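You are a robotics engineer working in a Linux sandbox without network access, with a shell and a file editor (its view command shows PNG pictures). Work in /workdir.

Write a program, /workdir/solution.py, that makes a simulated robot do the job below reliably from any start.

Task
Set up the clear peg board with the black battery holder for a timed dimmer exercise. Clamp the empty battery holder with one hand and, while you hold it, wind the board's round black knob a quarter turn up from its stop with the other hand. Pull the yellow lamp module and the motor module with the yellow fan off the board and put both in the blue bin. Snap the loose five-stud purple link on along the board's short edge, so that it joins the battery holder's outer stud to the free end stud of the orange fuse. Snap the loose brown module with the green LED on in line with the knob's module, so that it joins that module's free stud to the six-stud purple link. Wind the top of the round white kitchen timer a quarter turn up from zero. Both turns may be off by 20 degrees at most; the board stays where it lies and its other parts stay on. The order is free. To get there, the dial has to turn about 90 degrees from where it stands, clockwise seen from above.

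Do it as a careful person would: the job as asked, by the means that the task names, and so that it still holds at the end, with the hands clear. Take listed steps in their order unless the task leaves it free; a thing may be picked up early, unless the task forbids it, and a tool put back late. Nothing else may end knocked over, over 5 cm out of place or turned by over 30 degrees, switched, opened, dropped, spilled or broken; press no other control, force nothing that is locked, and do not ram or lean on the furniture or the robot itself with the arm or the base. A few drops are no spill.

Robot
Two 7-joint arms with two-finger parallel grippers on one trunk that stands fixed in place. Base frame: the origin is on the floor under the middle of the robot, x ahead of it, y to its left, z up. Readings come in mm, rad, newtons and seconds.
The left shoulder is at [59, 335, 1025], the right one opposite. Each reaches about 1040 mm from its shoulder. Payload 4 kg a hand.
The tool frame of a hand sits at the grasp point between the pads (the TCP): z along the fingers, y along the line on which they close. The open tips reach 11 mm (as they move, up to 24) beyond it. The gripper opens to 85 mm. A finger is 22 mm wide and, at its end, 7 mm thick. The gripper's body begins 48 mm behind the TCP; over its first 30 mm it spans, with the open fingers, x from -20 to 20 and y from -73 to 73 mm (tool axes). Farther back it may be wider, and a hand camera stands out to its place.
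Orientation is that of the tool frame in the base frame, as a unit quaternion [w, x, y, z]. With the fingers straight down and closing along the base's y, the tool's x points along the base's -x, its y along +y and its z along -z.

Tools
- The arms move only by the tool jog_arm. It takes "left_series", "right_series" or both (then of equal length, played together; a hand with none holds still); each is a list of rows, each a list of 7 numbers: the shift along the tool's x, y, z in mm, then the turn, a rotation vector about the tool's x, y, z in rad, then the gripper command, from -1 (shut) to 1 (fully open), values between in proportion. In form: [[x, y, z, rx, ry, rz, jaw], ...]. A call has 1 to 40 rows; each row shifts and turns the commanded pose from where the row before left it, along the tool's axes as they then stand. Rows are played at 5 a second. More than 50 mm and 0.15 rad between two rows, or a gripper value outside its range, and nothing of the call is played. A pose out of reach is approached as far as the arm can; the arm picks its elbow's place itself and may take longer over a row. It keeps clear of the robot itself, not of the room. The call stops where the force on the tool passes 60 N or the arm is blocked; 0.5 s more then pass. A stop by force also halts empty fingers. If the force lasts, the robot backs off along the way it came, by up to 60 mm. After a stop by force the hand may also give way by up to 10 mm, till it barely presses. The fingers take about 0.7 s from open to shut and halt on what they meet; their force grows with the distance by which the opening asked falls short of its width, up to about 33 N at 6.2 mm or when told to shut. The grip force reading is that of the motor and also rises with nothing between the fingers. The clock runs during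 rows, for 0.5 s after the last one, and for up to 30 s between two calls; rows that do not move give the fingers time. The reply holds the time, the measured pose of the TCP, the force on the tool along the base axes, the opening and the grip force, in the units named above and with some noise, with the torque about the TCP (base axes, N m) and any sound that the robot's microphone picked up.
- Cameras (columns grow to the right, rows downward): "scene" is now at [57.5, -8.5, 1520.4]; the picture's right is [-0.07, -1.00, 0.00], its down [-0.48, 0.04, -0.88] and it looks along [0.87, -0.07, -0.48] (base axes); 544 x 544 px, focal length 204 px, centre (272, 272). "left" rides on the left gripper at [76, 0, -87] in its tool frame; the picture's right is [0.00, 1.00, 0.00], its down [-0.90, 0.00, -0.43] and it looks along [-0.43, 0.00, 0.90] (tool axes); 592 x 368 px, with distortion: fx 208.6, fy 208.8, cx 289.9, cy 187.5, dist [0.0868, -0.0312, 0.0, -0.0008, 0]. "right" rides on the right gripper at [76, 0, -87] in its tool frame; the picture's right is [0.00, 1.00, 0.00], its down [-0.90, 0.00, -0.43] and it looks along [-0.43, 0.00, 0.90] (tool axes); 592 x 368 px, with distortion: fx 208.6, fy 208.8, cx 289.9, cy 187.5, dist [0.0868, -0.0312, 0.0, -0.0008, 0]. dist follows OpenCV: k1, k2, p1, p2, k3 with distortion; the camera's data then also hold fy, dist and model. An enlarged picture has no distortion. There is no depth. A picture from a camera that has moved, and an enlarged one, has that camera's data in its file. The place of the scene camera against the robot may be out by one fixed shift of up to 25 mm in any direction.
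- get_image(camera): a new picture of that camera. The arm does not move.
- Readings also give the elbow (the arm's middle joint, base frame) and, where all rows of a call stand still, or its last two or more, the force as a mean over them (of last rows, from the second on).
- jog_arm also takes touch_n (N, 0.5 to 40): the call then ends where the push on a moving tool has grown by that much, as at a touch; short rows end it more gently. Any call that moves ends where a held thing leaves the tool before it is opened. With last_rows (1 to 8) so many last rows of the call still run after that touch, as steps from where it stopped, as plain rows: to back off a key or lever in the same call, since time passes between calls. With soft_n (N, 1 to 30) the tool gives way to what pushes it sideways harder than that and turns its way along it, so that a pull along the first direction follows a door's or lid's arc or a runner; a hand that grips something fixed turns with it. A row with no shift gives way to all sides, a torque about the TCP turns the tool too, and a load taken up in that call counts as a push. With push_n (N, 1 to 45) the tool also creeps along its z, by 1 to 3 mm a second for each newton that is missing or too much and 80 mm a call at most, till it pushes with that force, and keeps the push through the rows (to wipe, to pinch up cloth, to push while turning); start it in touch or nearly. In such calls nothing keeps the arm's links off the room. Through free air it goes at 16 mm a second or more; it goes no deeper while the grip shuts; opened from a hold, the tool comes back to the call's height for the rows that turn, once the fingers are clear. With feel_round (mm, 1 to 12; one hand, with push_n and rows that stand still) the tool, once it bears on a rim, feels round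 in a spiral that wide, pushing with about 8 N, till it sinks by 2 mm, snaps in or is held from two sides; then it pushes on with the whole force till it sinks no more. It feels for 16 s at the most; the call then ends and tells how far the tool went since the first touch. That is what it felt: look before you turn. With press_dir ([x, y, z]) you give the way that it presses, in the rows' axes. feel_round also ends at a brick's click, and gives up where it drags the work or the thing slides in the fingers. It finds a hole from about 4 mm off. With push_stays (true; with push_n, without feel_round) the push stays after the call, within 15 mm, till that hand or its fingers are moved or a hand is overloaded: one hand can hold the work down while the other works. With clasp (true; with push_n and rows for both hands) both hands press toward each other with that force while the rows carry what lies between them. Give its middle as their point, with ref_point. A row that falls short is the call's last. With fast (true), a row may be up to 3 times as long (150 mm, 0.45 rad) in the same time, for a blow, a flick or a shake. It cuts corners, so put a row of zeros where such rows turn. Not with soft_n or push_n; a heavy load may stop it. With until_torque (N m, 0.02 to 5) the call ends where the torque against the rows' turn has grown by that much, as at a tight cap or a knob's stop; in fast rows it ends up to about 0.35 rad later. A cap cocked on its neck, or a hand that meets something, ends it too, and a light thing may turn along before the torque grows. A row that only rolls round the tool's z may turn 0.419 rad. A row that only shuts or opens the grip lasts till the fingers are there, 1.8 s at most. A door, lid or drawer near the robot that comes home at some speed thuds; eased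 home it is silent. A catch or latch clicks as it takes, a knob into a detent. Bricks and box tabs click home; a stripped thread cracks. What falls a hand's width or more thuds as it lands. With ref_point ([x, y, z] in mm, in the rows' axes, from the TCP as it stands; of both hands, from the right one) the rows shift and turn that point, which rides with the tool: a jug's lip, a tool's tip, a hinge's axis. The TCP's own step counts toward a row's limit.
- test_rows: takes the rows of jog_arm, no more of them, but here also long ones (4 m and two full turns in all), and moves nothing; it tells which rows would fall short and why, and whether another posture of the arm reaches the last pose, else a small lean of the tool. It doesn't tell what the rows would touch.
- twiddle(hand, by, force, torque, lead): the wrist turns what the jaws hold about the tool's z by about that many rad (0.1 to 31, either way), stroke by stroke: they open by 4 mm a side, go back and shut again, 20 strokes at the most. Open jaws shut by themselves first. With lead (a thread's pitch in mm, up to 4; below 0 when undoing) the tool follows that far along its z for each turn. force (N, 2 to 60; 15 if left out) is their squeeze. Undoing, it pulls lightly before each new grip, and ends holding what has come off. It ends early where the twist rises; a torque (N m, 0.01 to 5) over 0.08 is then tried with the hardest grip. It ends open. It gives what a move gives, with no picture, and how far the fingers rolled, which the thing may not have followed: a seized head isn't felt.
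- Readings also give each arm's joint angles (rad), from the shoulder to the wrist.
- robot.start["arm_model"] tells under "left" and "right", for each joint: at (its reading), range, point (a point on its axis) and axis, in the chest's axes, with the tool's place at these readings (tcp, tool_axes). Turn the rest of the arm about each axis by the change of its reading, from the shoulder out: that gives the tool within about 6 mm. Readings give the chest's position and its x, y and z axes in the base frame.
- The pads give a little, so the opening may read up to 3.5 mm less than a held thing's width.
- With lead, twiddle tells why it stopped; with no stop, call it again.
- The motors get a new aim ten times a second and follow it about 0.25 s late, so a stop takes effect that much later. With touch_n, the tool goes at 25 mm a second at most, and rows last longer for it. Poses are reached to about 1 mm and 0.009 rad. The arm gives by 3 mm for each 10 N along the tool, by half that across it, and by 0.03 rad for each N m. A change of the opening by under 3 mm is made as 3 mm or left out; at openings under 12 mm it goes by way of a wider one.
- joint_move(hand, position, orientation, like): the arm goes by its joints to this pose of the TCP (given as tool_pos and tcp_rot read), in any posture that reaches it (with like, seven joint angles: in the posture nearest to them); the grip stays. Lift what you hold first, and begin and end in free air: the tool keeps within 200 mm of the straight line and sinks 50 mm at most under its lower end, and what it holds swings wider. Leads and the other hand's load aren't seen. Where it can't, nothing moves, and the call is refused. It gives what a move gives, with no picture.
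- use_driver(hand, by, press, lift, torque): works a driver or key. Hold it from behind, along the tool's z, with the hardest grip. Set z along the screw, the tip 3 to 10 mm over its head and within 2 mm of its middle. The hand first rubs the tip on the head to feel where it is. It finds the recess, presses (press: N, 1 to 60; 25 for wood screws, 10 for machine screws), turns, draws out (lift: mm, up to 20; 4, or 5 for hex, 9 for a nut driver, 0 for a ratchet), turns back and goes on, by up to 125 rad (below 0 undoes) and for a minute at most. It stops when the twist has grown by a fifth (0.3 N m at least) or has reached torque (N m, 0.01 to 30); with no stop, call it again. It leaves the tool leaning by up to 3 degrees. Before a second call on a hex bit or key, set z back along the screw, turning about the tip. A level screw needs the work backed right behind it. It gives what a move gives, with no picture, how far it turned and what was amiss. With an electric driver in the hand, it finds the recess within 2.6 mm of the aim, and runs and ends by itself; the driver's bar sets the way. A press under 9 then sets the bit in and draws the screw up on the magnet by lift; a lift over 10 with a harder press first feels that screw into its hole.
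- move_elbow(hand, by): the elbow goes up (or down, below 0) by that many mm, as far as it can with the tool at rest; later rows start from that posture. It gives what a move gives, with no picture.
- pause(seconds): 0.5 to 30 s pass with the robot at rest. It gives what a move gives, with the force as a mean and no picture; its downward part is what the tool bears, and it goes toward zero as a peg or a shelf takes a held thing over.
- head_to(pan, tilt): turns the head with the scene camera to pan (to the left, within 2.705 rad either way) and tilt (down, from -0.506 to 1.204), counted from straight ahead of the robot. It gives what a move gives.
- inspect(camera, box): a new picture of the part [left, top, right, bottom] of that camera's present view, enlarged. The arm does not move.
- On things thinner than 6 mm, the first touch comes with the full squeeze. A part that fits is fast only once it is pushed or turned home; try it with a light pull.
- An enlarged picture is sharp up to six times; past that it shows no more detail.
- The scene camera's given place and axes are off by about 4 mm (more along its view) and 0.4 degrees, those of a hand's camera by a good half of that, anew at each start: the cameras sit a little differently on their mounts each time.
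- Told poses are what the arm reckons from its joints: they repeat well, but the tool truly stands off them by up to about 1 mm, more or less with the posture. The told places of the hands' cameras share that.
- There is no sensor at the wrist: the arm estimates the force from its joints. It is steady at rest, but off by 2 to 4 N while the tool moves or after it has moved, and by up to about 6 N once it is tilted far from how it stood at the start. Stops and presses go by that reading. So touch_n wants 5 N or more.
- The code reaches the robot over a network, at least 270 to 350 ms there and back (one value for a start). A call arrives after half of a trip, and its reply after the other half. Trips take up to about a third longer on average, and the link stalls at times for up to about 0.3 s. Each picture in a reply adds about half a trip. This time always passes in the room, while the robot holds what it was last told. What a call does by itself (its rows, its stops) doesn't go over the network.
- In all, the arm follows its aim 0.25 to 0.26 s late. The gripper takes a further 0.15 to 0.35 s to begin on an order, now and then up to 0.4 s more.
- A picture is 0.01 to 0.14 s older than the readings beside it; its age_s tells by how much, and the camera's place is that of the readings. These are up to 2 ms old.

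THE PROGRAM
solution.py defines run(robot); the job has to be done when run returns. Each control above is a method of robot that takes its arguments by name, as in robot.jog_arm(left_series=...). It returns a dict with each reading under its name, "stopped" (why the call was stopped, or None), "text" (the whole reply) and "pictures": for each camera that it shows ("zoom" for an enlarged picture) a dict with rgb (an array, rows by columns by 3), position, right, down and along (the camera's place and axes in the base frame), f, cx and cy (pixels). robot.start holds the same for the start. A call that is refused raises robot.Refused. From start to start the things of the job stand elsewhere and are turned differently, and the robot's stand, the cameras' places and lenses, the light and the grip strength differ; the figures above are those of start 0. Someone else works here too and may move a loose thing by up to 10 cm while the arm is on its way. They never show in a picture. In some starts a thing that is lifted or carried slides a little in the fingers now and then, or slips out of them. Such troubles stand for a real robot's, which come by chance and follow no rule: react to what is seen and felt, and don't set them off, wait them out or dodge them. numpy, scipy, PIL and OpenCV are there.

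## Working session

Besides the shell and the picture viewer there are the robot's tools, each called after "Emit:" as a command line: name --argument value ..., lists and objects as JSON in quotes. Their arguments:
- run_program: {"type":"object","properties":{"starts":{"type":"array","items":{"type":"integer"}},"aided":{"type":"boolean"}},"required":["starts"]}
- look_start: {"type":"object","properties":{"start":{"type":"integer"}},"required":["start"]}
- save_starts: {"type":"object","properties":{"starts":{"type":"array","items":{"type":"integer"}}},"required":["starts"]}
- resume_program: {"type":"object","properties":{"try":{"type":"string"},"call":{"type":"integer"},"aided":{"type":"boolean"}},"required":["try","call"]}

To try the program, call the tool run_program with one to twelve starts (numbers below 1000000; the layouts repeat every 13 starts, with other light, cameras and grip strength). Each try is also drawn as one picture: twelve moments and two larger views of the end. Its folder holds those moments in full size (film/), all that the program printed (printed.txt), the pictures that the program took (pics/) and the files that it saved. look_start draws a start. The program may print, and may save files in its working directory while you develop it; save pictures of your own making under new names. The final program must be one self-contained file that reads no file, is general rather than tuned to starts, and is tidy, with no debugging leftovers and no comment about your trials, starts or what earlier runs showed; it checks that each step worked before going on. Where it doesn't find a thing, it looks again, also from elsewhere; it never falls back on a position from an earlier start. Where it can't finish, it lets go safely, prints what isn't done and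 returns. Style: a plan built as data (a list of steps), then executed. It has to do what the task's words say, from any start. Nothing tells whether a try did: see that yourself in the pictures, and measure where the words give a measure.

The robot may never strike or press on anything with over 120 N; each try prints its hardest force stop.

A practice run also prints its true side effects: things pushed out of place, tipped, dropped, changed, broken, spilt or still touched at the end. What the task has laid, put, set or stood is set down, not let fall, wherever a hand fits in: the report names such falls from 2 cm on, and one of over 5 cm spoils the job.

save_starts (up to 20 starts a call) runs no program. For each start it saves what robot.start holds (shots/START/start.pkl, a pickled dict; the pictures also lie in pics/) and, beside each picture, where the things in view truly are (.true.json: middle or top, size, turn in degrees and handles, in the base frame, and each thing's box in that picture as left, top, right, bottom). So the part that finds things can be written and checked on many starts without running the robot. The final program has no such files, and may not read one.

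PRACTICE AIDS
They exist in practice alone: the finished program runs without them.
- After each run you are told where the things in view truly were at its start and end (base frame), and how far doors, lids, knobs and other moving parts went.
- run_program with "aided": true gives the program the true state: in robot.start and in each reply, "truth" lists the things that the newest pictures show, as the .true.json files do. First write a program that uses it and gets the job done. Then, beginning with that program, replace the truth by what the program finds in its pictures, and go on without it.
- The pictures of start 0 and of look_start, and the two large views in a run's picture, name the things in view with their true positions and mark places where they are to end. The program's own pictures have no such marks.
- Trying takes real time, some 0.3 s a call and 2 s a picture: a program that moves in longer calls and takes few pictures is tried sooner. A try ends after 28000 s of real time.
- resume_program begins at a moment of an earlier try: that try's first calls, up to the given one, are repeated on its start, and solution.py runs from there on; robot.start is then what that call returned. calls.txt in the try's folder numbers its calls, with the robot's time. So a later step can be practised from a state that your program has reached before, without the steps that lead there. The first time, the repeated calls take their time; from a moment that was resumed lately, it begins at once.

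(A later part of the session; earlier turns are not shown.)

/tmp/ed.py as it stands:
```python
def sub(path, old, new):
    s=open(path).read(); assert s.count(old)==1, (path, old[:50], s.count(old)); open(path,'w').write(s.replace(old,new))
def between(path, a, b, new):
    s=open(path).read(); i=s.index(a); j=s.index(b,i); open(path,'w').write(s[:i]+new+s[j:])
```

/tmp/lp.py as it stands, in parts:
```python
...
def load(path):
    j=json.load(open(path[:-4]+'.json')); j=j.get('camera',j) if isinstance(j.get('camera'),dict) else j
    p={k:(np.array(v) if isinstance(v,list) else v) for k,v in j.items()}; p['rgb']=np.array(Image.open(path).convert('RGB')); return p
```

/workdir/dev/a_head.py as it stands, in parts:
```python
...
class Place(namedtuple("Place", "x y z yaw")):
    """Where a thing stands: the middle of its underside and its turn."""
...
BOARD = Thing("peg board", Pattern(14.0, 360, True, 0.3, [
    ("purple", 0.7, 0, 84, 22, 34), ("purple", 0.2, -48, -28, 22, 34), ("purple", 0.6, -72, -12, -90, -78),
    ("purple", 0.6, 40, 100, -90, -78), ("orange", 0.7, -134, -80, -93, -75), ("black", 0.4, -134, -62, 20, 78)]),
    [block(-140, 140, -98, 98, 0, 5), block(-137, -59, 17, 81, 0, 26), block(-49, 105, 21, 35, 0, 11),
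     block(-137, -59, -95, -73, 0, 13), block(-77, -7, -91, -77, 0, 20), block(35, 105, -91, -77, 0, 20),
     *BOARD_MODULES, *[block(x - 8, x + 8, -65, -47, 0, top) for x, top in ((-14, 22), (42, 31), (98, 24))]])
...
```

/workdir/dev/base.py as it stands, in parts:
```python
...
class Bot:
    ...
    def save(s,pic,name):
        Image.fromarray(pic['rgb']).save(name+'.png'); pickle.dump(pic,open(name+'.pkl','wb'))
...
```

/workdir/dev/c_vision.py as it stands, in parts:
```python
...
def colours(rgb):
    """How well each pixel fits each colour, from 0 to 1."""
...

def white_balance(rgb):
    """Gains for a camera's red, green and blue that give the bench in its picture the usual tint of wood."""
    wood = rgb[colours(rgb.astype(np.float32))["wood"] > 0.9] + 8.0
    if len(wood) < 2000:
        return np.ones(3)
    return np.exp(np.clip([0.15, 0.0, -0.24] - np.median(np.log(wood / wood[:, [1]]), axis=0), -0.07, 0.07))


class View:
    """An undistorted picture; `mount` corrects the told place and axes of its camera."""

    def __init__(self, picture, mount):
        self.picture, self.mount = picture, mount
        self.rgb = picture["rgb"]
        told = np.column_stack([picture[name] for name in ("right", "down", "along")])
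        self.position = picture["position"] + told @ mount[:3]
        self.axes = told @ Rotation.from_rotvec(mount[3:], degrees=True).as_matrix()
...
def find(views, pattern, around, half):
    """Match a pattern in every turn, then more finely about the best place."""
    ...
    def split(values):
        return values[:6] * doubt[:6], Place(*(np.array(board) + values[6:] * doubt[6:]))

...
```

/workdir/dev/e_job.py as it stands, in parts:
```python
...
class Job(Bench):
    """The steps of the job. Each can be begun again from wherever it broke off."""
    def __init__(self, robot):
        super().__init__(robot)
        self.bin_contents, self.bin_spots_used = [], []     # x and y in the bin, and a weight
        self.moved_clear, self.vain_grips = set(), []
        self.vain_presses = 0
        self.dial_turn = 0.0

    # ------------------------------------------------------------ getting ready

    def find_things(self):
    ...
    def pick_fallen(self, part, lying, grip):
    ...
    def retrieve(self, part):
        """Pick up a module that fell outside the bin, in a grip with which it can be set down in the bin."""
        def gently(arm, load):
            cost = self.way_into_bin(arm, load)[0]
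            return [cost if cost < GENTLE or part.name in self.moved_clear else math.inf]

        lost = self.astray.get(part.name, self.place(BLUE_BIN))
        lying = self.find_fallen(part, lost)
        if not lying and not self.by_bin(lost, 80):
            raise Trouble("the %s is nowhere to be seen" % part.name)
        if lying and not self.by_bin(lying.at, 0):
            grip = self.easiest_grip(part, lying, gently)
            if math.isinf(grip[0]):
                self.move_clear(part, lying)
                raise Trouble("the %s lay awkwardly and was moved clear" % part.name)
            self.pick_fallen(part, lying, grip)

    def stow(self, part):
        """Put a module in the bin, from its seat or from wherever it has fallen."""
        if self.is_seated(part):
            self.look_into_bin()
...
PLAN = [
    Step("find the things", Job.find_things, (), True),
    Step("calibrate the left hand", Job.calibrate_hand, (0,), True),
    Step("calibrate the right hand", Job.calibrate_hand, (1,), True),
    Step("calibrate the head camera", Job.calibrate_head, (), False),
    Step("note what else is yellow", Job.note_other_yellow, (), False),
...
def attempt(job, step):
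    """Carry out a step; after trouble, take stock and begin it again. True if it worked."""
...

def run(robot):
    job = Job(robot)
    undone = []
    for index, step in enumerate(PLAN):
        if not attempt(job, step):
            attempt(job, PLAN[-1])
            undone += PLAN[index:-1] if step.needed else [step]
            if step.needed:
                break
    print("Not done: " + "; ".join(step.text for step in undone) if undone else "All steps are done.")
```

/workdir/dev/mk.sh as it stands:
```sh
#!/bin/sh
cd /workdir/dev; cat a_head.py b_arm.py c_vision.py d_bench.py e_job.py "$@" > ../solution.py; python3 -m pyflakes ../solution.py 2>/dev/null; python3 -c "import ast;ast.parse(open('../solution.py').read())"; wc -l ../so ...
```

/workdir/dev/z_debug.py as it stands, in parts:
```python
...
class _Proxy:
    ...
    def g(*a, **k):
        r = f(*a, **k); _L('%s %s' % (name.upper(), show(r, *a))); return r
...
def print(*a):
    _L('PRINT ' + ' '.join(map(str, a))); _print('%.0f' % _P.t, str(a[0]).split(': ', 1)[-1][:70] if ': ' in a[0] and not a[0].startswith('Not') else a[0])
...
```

```bash
cd /workdir; head -12 runs/073_start6015/log.txt | cut -c1-260; cat /tmp/lp.py; sed -n 58,64p runs/073_start6015/calls.txt; ls runs/073_start6015/pics | grep png | sed -n 28,50p | tr '\n' ' '; cat runs/073_start6015/pics/008_zoom.json | head -c 700
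```

```text
  0   0.0 == find the things 
  1   6.3   jog l n=27  p=[ 300.3  470.  1181.2] F=[0.1 2.3 0.2] w=85.1 g=0 q7=0.50 sw=0.05  
  2  12.6   jog r n=27  p=[ 300.  -469.5 1180.9] F=[ 1.4 -0.1  0.4] w=85.1 g=0 q7=0.46 sw=0.11  
  3  14.9   joi r n=0  p=[ 299.7 -469.5 1179.8] F=[ 0.2  0.3 -0.3] w=85.1 g=0 q7=0.52 sw=0.03  
 11  16.4 SURVEY {'peg board': array(None, dtype=object), 'blue bin': array([854.5, -57.5, 900. ,  29.5]), 'red bin': array([ 918.5, -516.5,  900. ,  270. ]), 'kitchen timer': array([624.5, -99. , 900. ,   0. ])}
 17  16.4 SURVEY {'peg board': array(None, dtype=object)}
 25  30.8 SURVEY {'peg board': array(None, dtype=object)}
 33  38.2 SURVEY {'peg board': array(None, dtype=object)}
 34  47.5   jog l n=15  p=[ 416.6   66.7 1100.2] F=[0.6 1.3 0.7] w=85.1 g=0 q7=0.10 sw=-0.05  
 35  47.5 SURVEY {'peg board': array([533. , 156. , 900. , -88.5])}
 35  47.5 == calibrate the left hand 
 36  54.0   jog l n=16  p=[ 533.7  159.3 1052. ] F=[2.3 2.4 1.2] w=85.1 g=0 q7=1.22 sw=0.32  
import sys,json,glob,builtins
from PIL import Image
for f in ('a_head','b_arm','c_vision','d_bench','e_job'): exec(open('/workdir/dev/%s.py'%f).read())
np.set_printoptions(precision=1,suppress=True,linewidth=180)
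def load(path):
    j=json.load(open(path[:-4]+'.json')); j=j.get('camera',j) if isinstance(j.get('camera'),dict) else j
    p={k:(np.array(v) if isinstance(v,list) else v) for k,v in j.items()}; p['rgb']=np.array(Image.open(path).convert('RGB')); return p
58 111.8 s jog_arm
59 117.5 s jog_arm
60 119.0 s head_to
61 119.3 s get_image
62 119.8 s inspect
63 121.1 s inspect
64 121.6 s inspect
036_zoom.png 037_zoom.png 038_zoom.png 041_zoom.png 044_zoom.png 047_zoom.png 049_zoom.png 061_zoom.png 064_zoom.png 067_zoom.png 078_scene.png 079_zoom.png 080_zoom.png 081_zoom.png 082_zoom.png 083_zoom.png 084_zoom.png 085_zoom.png 086_zoom.png 088_zoom.png 089_zoom.png 090_zoom.png 091_zoom.png {"position": [42.9, 0.1, 1488.9], "right": [0.0014, -1.0, 0.0], "down": [-0.7169, -0.001, -0.6971], "along": [0.6971, 0.001, -0.7169], "f": 667.6, "cx": -132.9, "cy": 142.6, "age_s": 0.045}
```

```bash
cd /workdir; cat > /tmp/q60.py <<'EOF'
exec(open('/tmp/lp.py').read())
import os
def gains_of(d):
    return white_balance(np.array(Image.open(d+'/pics/000_scene.png').convert('RGB')))
ims=[]
for d,pic in (('runs/073_start6015','079'),('runs/072_start5001',None)):
    if pic is None:
        sc=sorted(glob.glob(d+'/pics/*_scene.png'))[2]; pic='%03d'%(int(os.path.basename(sc)[:3])+1)
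    p=load(d+'/pics/%s_zoom.png'%pic); g=gains_of(d); print(d,pic,g.round(3).tolist(), p['rgb'].reshape(-1,3).mean(0))
    v=View(dict(p,rgb=(p['rgb']*g).astype(np.float32)),np.zeros(6))
    print(find([v],BOARD.pattern,Place(531,153,899.2,-90),(220,220)))
    c=colours(v.rgb)
    m=np.dstack([c['purple'],c['orange'],c['black']])*255
    ims.append(np.hstack([np.clip(v.rgb,0,255),m]).astype(np.uint8))
Image.fromarray(np.vstack(ims)).save('/tmp/a.png')
EOF
python3 /tmp/q60.py
```

```text
runs/073_start6015 079 [0.975, 1.0, 1.03] [49.  39.8 29.5]
(0.24794161319732666, Place(x=np.float64(550.5), y=np.float64(151.5), z=899.2, yaw=np.float64(-88.5)))Traceback (most recent call last):
  File "/tmp/q60.py", line 8, in <module>
    sc=sorted(glob.glob(d+'/pics/*_scene.png'))[2]; pic='%03d'%(int(os.path.basename(sc)[:3])+1)
       ~~~~~~~~~~~~~~~~~~~~~~~~~~~~~~~~~~~~~~~~^^^
IndexError: list index out of range
```

View /tmp/a.png

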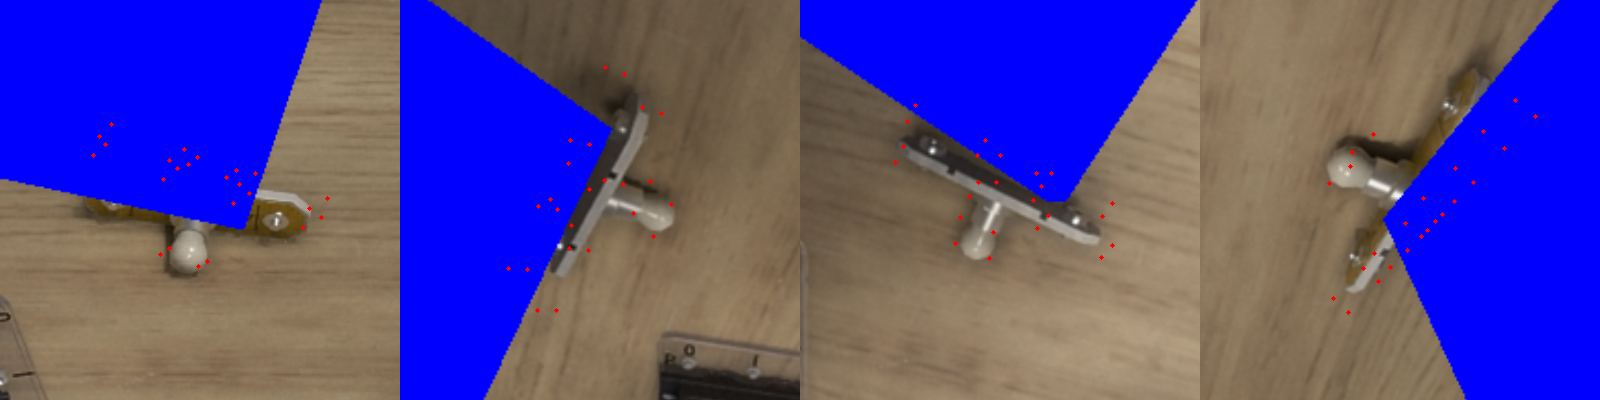

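```bash
cd /workdir; sed -i 's/\[2\]; pic/[-1]; pic/' /tmp/q60.py; ls runs/072_start5001/pics | grep png | head -24 | tr '\n' ' '; sed -i "s/('runs\/072_start5001',None)/('runs\/072_start5001','XXX')/" /tmp/q60.py; python3 - <<'EOF'
import glob,json,numpy as np
from PIL import Image
rows=[]
for d in sorted(glob.glob('/workdir/runs/06[4-9]*')+glob.glob('/workdir/runs/07*')+glob.glob('/workdir/shots/*')):
    try:
        m=[]
        for c in ('scene','left','right'):
            a=np.array(Image.open(glob.glob(d+'/pics/000_%s.png'%c)[0]).convert('RGB')); m.append(int(a.mean()))
        rows.append((m,d.split('/')[-1]))
    except Exception as e: pass
rows.sort(); print(len(rows)); print(rows[:10]); print(rows[-6:])
print(sorted(r[0][1] for r in rows)[:8], sorted(r[0][2] for r in rows)[:8])
EOF
```

```text
000_left.png 000_right.png 000_scene.png 008_scene.png 009_zoom.png 010_zoom.png 011_zoom.png 012_zoom.png 013_zoom.png 014_zoom.png 017_zoom.png 020_zoom.png 023_zoom.png 034_zoom.png 037_zoom.png 039_zoom.png 049_zoom.png 050_zoom.png 051_zoom.png 052_zoom.png 053_zoom.png 054_zoom.png 055_zoom.png 056_zoom.png 80
[([40, 78, 87], '073_start6015'), ([75, 95, 75], '068_start2002'), ([77, 83, 70], '068_start2011'), ([78, 86, 91], '12'), ([81, 76, 81], '10'), ([83, 82, 84], '071_start4006'), ([83, 85, 79], '068_start2007'), ([83, 85, 79], '070_start2007'), ([83, 90, 77], '4'), ([84, 68, 93], '072_start5001')]
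[([101, 78, 77], '073_start6019'), ([102, 78, 92], '064_start3004'), ([103, 79, 81], '0'), ([105, 76, 90], '11'), ([107, 81, 82], '066_start3002'), ([108, 77, 81], '072_start5010')]
[62, 66, 68, 69, 70, 71, 72, 73] [70, 72, 74, 75, 75, 76, 77, 77]
```

```bash
cd /workdir; sed -i "s/'XXX'/'049'/" /tmp/q60.py; python3 /tmp/q60.py; python3 - <<'EOF'
from PIL import Image
import numpy as np
a=Image.open('/tmp/a.png'); 
s=[Image.open('/workdir/runs/%s/pics/000_scene.png'%d).convert('RGB') for d in ('073_start6015','072_start5001')]
o=Image.new('RGB',(a.width+544,a.height)); o.paste(a,(0,0)); o.paste(s[0],(a.width,0)); o.paste(s[1],(a.width,544)); o.save('/tmp/b.png'); print(o.size)
for f in ('000_scene','007_scene','023_scene','078_scene'):
    print(f,np.array(Image.open('/workdir/runs/073_start6015/pics/%s.png'%f).convert('RGB')).mean())
EOF
```

```text
runs/073_start6015 079 [0.975, 1.0, 1.03] [49.  39.8 29.5]
(0.24794161319732666, Place(x=np.float64(550.5), y=np.float64(151.5), z=899.2, yaw=np.float64(-88.5)))
runs/072_start5001 049 [1.024, 1.0, 0.996] [101.1  88.3  70.5]
(0.65520840883255, Place(x=np.float64(535.5), y=np.float64(141.0), z=899.2, yaw=np.float64(-90.0)))
(1632, 1088)
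000_scene 40.981483609068626
007_scene 41.64078607086217
023_scene 38.158191861303344
078_scene 41.6449919351932
```

View /tmp/b.png

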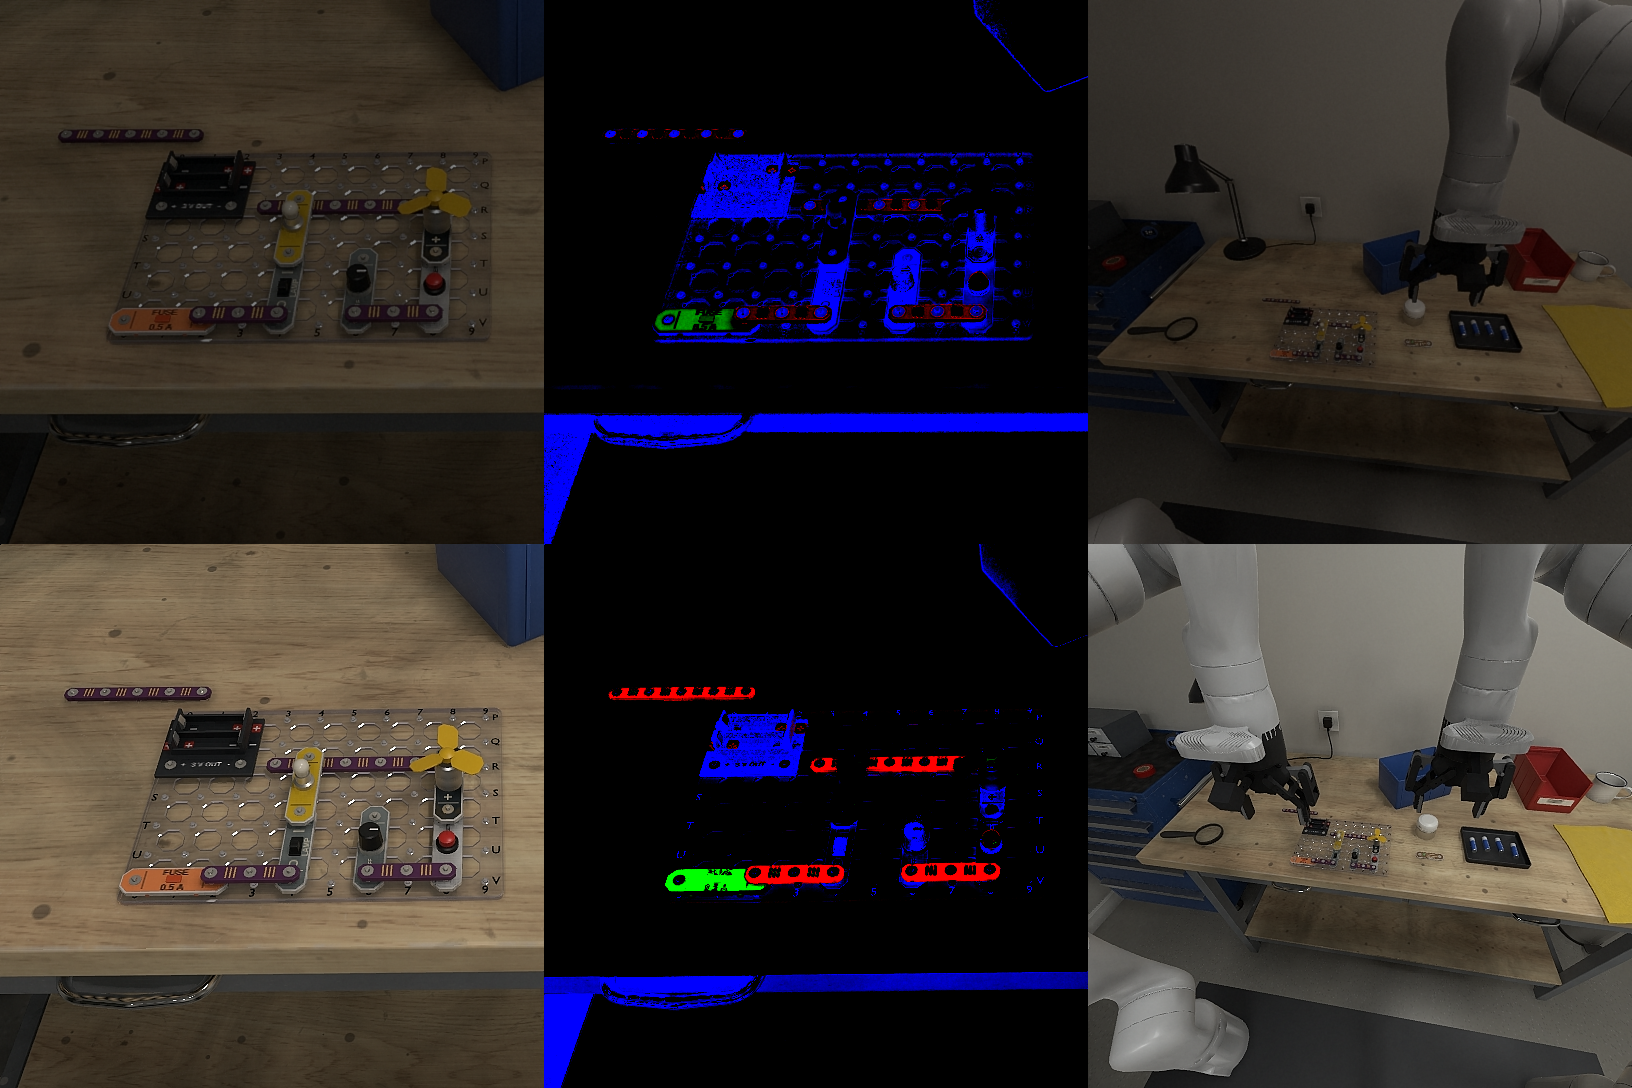

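Emit:
save_starts --starts '[7000,7001,7002,7003,7004,7005,7006,7007,7008,7009,7010,7011,7012,7013,7014,7015,7016,7017,7018,7019]'

```text
shots/7000: start.pkl, pics/000_scene.true.json, pics/000_right.true.json, pics/000_left.true.json
shots/7001: start.pkl, pics/000_scene.true.json, pics/000_right.true.json, pics/000_left.true.json
shots/7002: start.pkl, pics/000_scene.true.json, pics/000_right.true.json, pics/000_left.true.json
shots/7003: start.pkl, pics/000_scene.true.json, pics/000_right.true.json, pics/000_left.true.json
shots/7004: start.pkl, pics/000_scene.true.json, pics/000_right.true.json, pics/000_left.true.json
shots/7005: start.pkl, pics/000_scene.true.json, pics/000_right.true.json, pics/000_left.true.json
shots/7006: start.pkl, pics/000_scene.true.json, pics/000_right.true.json, pics/000_left.true.json
shots/7007: start.pkl, pics/000_scene.true.json, pics/000_right.true.json, pics/000_left.true.json
shots/7008: start.pkl, pics/000_scene.true.json, pics/000_right.true.json, pics/000_left.true.json
shots/7009: start.pkl, pics/000_scene.true.json, pics/000_right.true.json, pics/000_left.true.json
shots/7010: start.pkl, pics/000_scene.true.json, pics/000_right.true.json, pics/000_left.true.json
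shots/7011: start.pkl, pics/000_scene.true.json, pics/000_right.true.json, pics/000_left.true.json
shots/7012: start.pkl, pics/000_scene.true.json, pics/000_right.true.json, pics/000_left.true.json
shots/7013: start.pkl, pics/000_scene.true.json, pics/000_right.true.json, pics/000_left.true.json
shots/7014: start.pkl, pics/000_scene.true.json, pics/000_right.true.json, pics/000_left.true.json
shots/7015: start.pkl, pics/000_scene.true.json, pics/000_right.true.json, pics/000_left.true.json
shots/7016: start.pkl, pics/000_scene.true.json, pics/000_right.true.json, pics/000_left.true.json
shots/7017: start.pkl, pics/000_scene.true.json, pics/000_right.true.json, pics/000_left.true.json
shots/7018: start.pkl, pics/000_scene.true.json, pics/000_right.true.json, pics/000_left.true.json
shots/7019: start.pkl, pics/000_scene.true.json, pics/000_right.true.json, pics/000_left.true.json
```

Emit:
save_starts --starts '[7020,7021,7022,7023,7024,7025,7026,7027,7028,7029,7030,7031,7032,7033,7034,7035,7036,7037,7038,7039]'

```text
shots/7020: start.pkl, pics/000_scene.true.json, pics/000_right.true.json, pics/000_left.true.json
shots/7021: start.pkl, pics/000_scene.true.json, pics/000_right.true.json, pics/000_left.true.json
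shots/7022: start.pkl, pics/000_scene.true.json, pics/000_right.true.json, pics/000_left.true.json
shots/7023: start.pkl, pics/000_scene.true.json, pics/000_right.true.json, pics/000_left.true.json
shots/7024: start.pkl, pics/000_scene.true.json, pics/000_right.true.json, pics/000_left.true.json
shots/7025: start.pkl, pics/000_scene.true.json, pics/000_right.true.json, pics/000_left.true.json
shots/7026: start.pkl, pics/000_scene.true.json, pics/000_right.true.json, pics/000_left.true.json
shots/7027: start.pkl, pics/000_scene.true.json, pics/000_right.true.json, pics/000_left.true.json
shots/7028: start.pkl, pics/000_scene.true.json, pics/000_right.true.json, pics/000_left.true.json
shots/7029: start.pkl, pics/000_scene.true.json, pics/000_right.true.json, pics/000_left.true.json
shots/7030: start.pkl, pics/000_scene.true.json, pics/000_right.true.json, pics/000_left.true.json
shots/7031: start.pkl, pics/000_scene.true.json, pics/000_right.true.json, pics/000_left.true.json
shots/7032: start.pkl, pics/000_scene.true.json, pics/000_right.true.json, pics/000_left.true.json
shots/7033: start.pkl, pics/000_scene.true.json, pics/000_right.true.json, pics/000_left.true.json
shots/7034: start.pkl, pics/000_scene.true.json, pics/000_right.true.json, pics/000_left.true.json
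shots/7035: start.pkl, pics/000_scene.true.json, pics/000_right.true.json, pics/000_left.true.json
shots/7036: start.pkl, pics/000_scene.true.json, pics/000_right.true.json, pics/000_left.true.json
shots/7037: start.pkl, pics/000_scene.true.json, pics/000_right.true.json, pics/000_left.true.json
shots/7038: start.pkl, pics/000_scene.true.json, pics/000_right.true.json, pics/000_left.true.json
shots/7039: start.pkl, pics/000_scene.true.json, pics/000_right.true.json, pics/000_left.true.json
```

Emit:
save_starts --starts '[7040,7041,7042,7043,7044,7045,7046,7047,7048,7049,7050,7051,7052,7053,7054,7055,7056,7057,7058,7059]'

```text
shots/7040: start.pkl, pics/000_scene.true.json, pics/000_right.true.json, pics/000_left.true.json
shots/7041: start.pkl, pics/000_scene.true.json, pics/000_right.true.json, pics/000_left.true.json
shots/7042: start.pkl, pics/000_scene.true.json, pics/000_right.true.json, pics/000_left.true.json
shots/7043: start.pkl, pics/000_scene.true.json, pics/000_right.true.json, pics/000_left.true.json
shots/7044: start.pkl, pics/000_scene.true.json, pics/000_right.true.json, pics/000_left.true.json
shots/7045: start.pkl, pics/000_scene.true.json, pics/000_right.true.json, pics/000_left.true.json
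shots/7046: start.pkl, pics/000_scene.true.json, pics/000_right.true.json, pics/000_left.true.json
shots/7047: start.pkl, pics/000_scene.true.json, pics/000_right.true.json, pics/000_left.true.json
shots/7048: start.pkl, pics/000_scene.true.json, pics/000_right.true.json, pics/000_left.true.json
shots/7049: start.pkl, pics/000_scene.true.json, pics/000_right.true.json, pics/000_left.true.json
shots/7050: start.pkl, pics/000_scene.true.json, pics/000_right.true.json, pics/000_left.true.json
shots/7051: start.pkl, pics/000_scene.true.json, pics/000_right.true.json, pics/000_left.true.json
shots/7052: start.pkl, pics/000_scene.true.json, pics/000_right.true.json, pics/000_left.true.json
shots/7053: start.pkl, pics/000_scene.true.json, pics/000_right.true.json, pics/000_left.true.json
shots/7054: start.pkl, pics/000_scene.true.json, pics/000_right.true.json, pics/000_left.true.json
shots/7055: start.pkl, pics/000_scene.true.json, pics/000_right.true.json, pics/000_left.true.json
shots/7056: start.pkl, pics/000_scene.true.json, pics/000_right.true.json, pics/000_left.true.json
shots/7057: start.pkl, pics/000_scene.true.json, pics/000_right.true.json, pics/000_left.true.json
shots/7058: start.pkl, pics/000_scene.true.json, pics/000_right.true.json, pics/000_left.true.json
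shots/7059: start.pkl, pics/000_scene.true.json, pics/000_right.true.json, pics/000_left.true.json
```

```bash
cd /workdir; cat > /tmp/q61.py <<'EOF'
exec(open('/tmp/lp.py').read())
import re
seen={}
for d in sorted(glob.glob('/workdir/runs/*')+glob.glob('/workdir/shots/*')):
    s=int(re.findall(r'\d+$',d)[0])
    if s in seen or not glob.glob(d+'/pics/000_scene.png'): continue
    seen[s]=d
out={}
for s,d in seen.items():
    row=[]
    for c in ('scene','left','right'):
        a=np.array(Image.open(d+'/pics/000_%s.png'%c).convert('RGB')).astype(np.float32)
        w=a[colours(a)['wood']>0.9]
        g=a.mean(-1); lap=np.abs(g-cv2.medianBlur(g,3))
        row.append((len(w),np.percentile(w[:,1],80) if len(w) else 0,*(np.median(np.log((w+8)/(w[:,[1]]+8)),0)[[0,2]] if len(w) else (0,0)),lap.mean(),np.percentile(a,99.5)))
    out[s]=np.array(row)
import pickle; pickle.dump((seen,out),open('/tmp/cam.pkl','wb'))
S=np.array(list(out)); A=np.array(list(out.values())); print(len(S))
for i,c in enumerate(('scene','left','right')):
    for k,n in enumerate(('count','green80','red','blue','grain','p99')):
        o=np.argsort(A[:,i,k]); f=lambda j:'%d:%.3g'%(S[j],A[j,i,k])
        print(c,n,' '.join(map(f,o[:4])),'| med %.3g |'%np.median(A[:,i,k]),' '.join(map(f,o[-4:])))
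EOF
python3 /tmp/q61.py
```

```text
180
scene count 7041:2.14e+04 7048:3.75e+04 7020:3.75e+04 64422:3.78e+04 | med 5.32e+04 | 3004:7.39e+04 7018:7.48e+04 2003:7.78e+04 7001:1e+05
scene green80 6015:63 64422:92 2009:99 2002:99 | med 124 | 7057:154 7002:155 5010:156 7030:158
scene red 7041:0.0606 10:0.0896 7004:0.0953 7033:0.107 | med 0.154 | 7031:0.196 4016:0.198 7000:0.202 7016:0.205
scene blue 4004:-0.288 3002:-0.286 7023:-0.283 4011:-0.282 | med -0.246 | 1:-0.214 6020:-0.212 4009:-0.205 7041:-0.197
scene grain 6015:0.69 7033:0.883 7045:0.894 7028:0.908 | med 1.68 | 237:2.57 7054:2.6 4009:2.6 42:2.68
scene p99 6015:92 64422:145 2002:152 7017:153 | med 189 | 2001:231 7020:241 7058:247 7049:255
left count 7055:4.38e+04 47:4.66e+04 2016:4.78e+04 7016:4.96e+04 | med 7.72e+04 | 2009:9.08e+04 7024:9.45e+04 4007:1.02e+05 5009:1.21e+05
left green80 6:111 7016:117 7010:120 25:120 | med 147 | 39:174 7031:175 7024:177 2002:179
left red 3003:0.0978 2013:0.102 101:0.103 2016:0.104 | med 0.153 | 6013:0.197 4004:0.199 3012:0.209 4007:0.223
left blue 5009:-0.308 7043:-0.296 4006:-0.279 7036:-0.277 | med -0.244 | 7025:-0.211 7037:-0.208 7057:-0.208 7034:-0.204
left grain 5010:0.394 25:0.417 21:0.516 2013:0.518 | med 1.03 | 2:1.78 4004:1.88 7023:1.98 7017:2.03
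left p99 7042:150 7016:150 6:154 7051:162 | med 200 | 39:236 7017:236 7031:238 7024:248
right count 4011:2.11e+04 3571:5.18e+04 0:5.64e+04 2002:5.93e+04 | med 7.58e+04 | 7030:1.07e+05 49:1.08e+05 4001:1.08e+05 47:1.12e+05
right green80 25:114 7018:114 4013:116 500321:116 | med 142 | 237:168 22:171 20011:171 6018:181
right red 4011:0.0488 3571:0.0776 4005:0.082 5006:0.082 | med 0.15 | 7007:0.21 47:0.214 4012:0.226 5001:0.232
right blue 6:-0.29 7031:-0.285 5002:-0.284 5007:-0.277 | med -0.242 | 2015:-0.204 500321:-0.201 3571:-0.197 7035:-0.196
right grain 6:0.446 7:0.468 40:0.471 7042:0.473 | med 0.917 | 7043:1.67 7028:1.68 7014:1.84 2018:1.88
right p99 500321:153 3571:154 23:160 7047:162 | med 199 | 5001:232 3014:234 22:243 6018:255
```

```bash
cd /workdir; cat > /tmp/q62.py <<'EOF'
exec(open('/tmp/lp.py').read())
import pickle
seen,out=pickle.load(open('/tmp/cam.pkl','rb'))
def wb(rgb):
    gains = np.ones(3)
    for _ in range(3):
        balanced = (rgb * gains).astype(np.float32)
        wood = balanced[colours(balanced)["wood"] > 0.9] + 8.0
        if len(wood) < 2000:
            break
        tint = [0.15, 0.0, -0.24] - np.median(np.log(wood / wood[:, [1]]), axis=0)
        level = np.percentile(wood[:, 1], 80)
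        gains *= np.exp(np.clip(tint, -0.04, 0.04)) * np.clip(level, 122.0, 170.0) / level
    return gains
rows=[]
for s,d in seen.items():
    for c in ('scene','left','right'):
        a=np.array(Image.open(d+'/pics/000_%s.png'%c).convert('RGB'))
        o,n=white_balance(a),wb(a)
        rows.append((np.abs(np.log(n/n[1]/o)).max(),s,c,o.round(3).tolist(),(n/n[1]).round(3).tolist(),round(n[1],2),d))
rows.sort(reverse=True)
for r in rows[:10]: print('%.3f'%r[0],*r[1:6])
print('median diff %.3f'%np.median([r[0] for r in rows]), 'gain pct',np.percentile([r[5] for r in rows],[0,2,10,50,90,98,100]).round(2).tolist())
ims=[]
for r in rows[:4]:
    a=np.array(Image.open(r[6]+'/pics/000_%s.png'%r[2]).convert('RGB'))
    ims.append(np.vstack([cv2.resize(np.clip(a*g,0,255).astype(np.uint8),(380,280)) for g in (np.ones(3),white_balance(a),wb(a))]))
Image.fromarray(np.hstack(ims)).save('/tmp/c.png')
EOF
python3 /tmp/q62.py
```

```text
0.052 7001 scene [0.984, 1.0, 1.029] [0.952, 1.0, 1.084] 1.0
0.050 4011 right [1.073, 1.0, 0.971] [1.127, 1.0, 0.955] 1.0
0.044 7041 scene [1.073, 1.0, 0.958] [1.121, 1.0, 0.94] 1.0
0.037 4012 right [0.932, 1.0, 1.023] [0.901, 1.0, 1.062] 1.0
0.035 6015 scene [0.975, 1.0, 1.03] [0.956, 1.0, 1.067] 1.96
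0.029 4007 left [0.932, 1.0, 1.026] [0.911, 1.0, 1.056] 1.0
0.022 47 right [0.938, 1.0, 1.037] [0.92, 1.0, 1.06] 1.0
0.022 7031 scene [0.955, 1.0, 1.042] [0.936, 1.0, 1.065] 1.0
0.020 4013 right [0.948, 1.0, 1.034] [0.932, 1.0, 1.055] 1.0
0.019 5009 left [0.993, 1.0, 1.07] [0.983, 1.0, 1.091] 1.0
median diff 0.002 gain pct [0.89, 0.95, 1.0, 1.0, 1.0, 1.05, 1.96]
```

View /tmp/c.png

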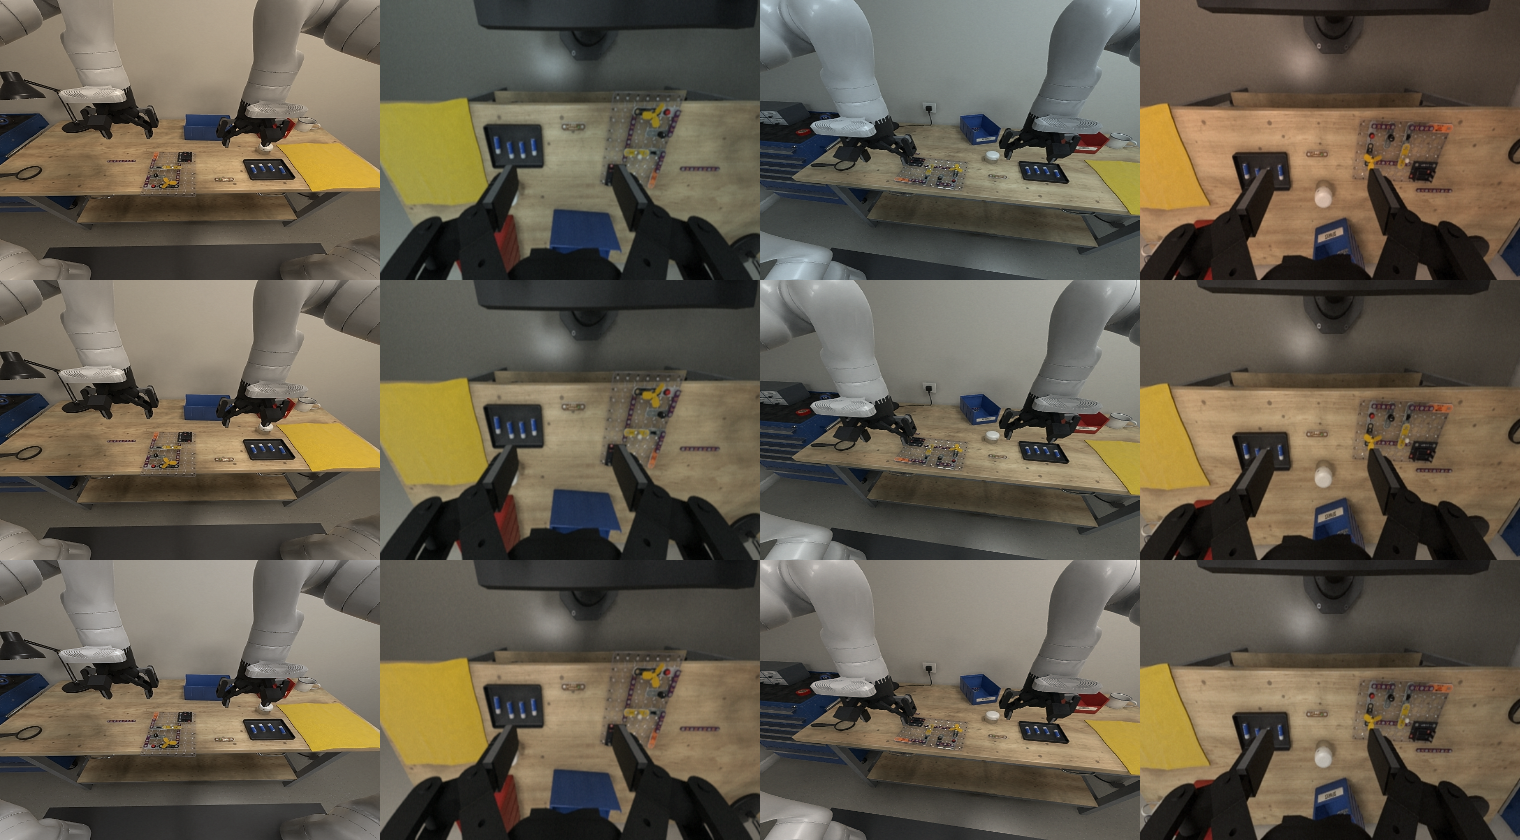

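```bash
cd /workdir; cat > /tmp/e10.py <<'EOF'
import sys; sys.path.insert(0,'/tmp')
from ed import *
import os; os.chdir('/workdir/dev')
between('c_vision.py','def white_balance(','class View:','''def white_balance(rgb):
    """Gains for a camera's red, green and blue that give the bench in its picture the tint and brightness of wood."""
    gains = np.ones(3)
    for _ in range(3):
        balanced = (rgb * gains).astype(np.float32)
        wood = balanced[colours(balanced)["wood"] > 0.9] + 8.0
        if len(wood) < 2000:
            break
        tint = [0.15, 0.0, -0.24] - np.median(np.log(wood / wood[:, [1]]), axis=0)
        level = np.percentile(wood[:, 1], 80)
        gains *= np.exp(np.clip(tint, -0.04, 0.04)) * np.clip(level, 122.0, 170.0) / level
    return gains


''')
sub('e_job.py','''        self.dial_turn = 0.0

''','''        self.dial_turn = 0.0
        self.undone = []

''')
sub('e_job.py','''            self.pick_fallen(part, lying, grip)

    def stow''','''            self.pick_fallen(part, lying, grip)
        elif self.astray.pop(part.name, None):
            self.undone.append("set the %s down: it fell at the bin and is not seen outside it" % part.name)

    def stow''')
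between('e_job.py','def run(robot):','    print("Not done','''def run(robot):
    job = Job(robot)
    for index, step in enumerate(PLAN):
        if not attempt(job, step):
            attempt(job, PLAN[-1])
            job.undone += [later.text for later in PLAN[index:-1]] if step.needed else [step.text]
            if step.needed:
                break
''')
sub('e_job.py','''    print("Not done: " + "; ".join(step.text for step in undone) if undone else "All steps are done.")''','''    print("Not done: " + "; ".join(job.undone) if job.undone else "All steps are done.")''')
EOF
python3 /tmp/e10.py; cd dev; tail -14 e_job.py; ./mk.sh; cd ..; sed -i 's/open(.\/tmp\/a.png.)//' /tmp/q60.py; python3 /tmp/q60.py; cd dev; ./mk.sh z_debug.py
```

```text
        except (Trouble, job.robot.Refused, ValueError, cv2.error) as trouble:
            print("%s: %s" % (step.text, trouble))
    return False


def run(robot):
    job = Job(robot)
    for index, step in enumerate(PLAN):
        if not attempt(job, step):
            attempt(job, PLAN[-1])
            job.undone += [later.text for later in PLAN[index:-1]] if step.needed else [step.text]
            if step.needed:
                break
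    print("Not done: " + "; ".join(job.undone) if job.undone else "All steps are done.")
1835 ../solution.py
runs/073_start6015 079 [1.876, 1.962, 2.093] [49.  39.8 29.5]
(0.6208844184875488, Place(x=np.float64(547.5), y=np.float64(150.0), z=899.2, yaw=np.float64(-90.0)))
runs/072_start5001 049 [1.026, 1.0, 0.996] [101.1  88.3  70.5]
(0.6559285521507263, Place(x=np.float64(535.5), y=np.float64(141.0), z=899.2, yaw=np.float64(-90.0)))
1907 ../solution.py
```

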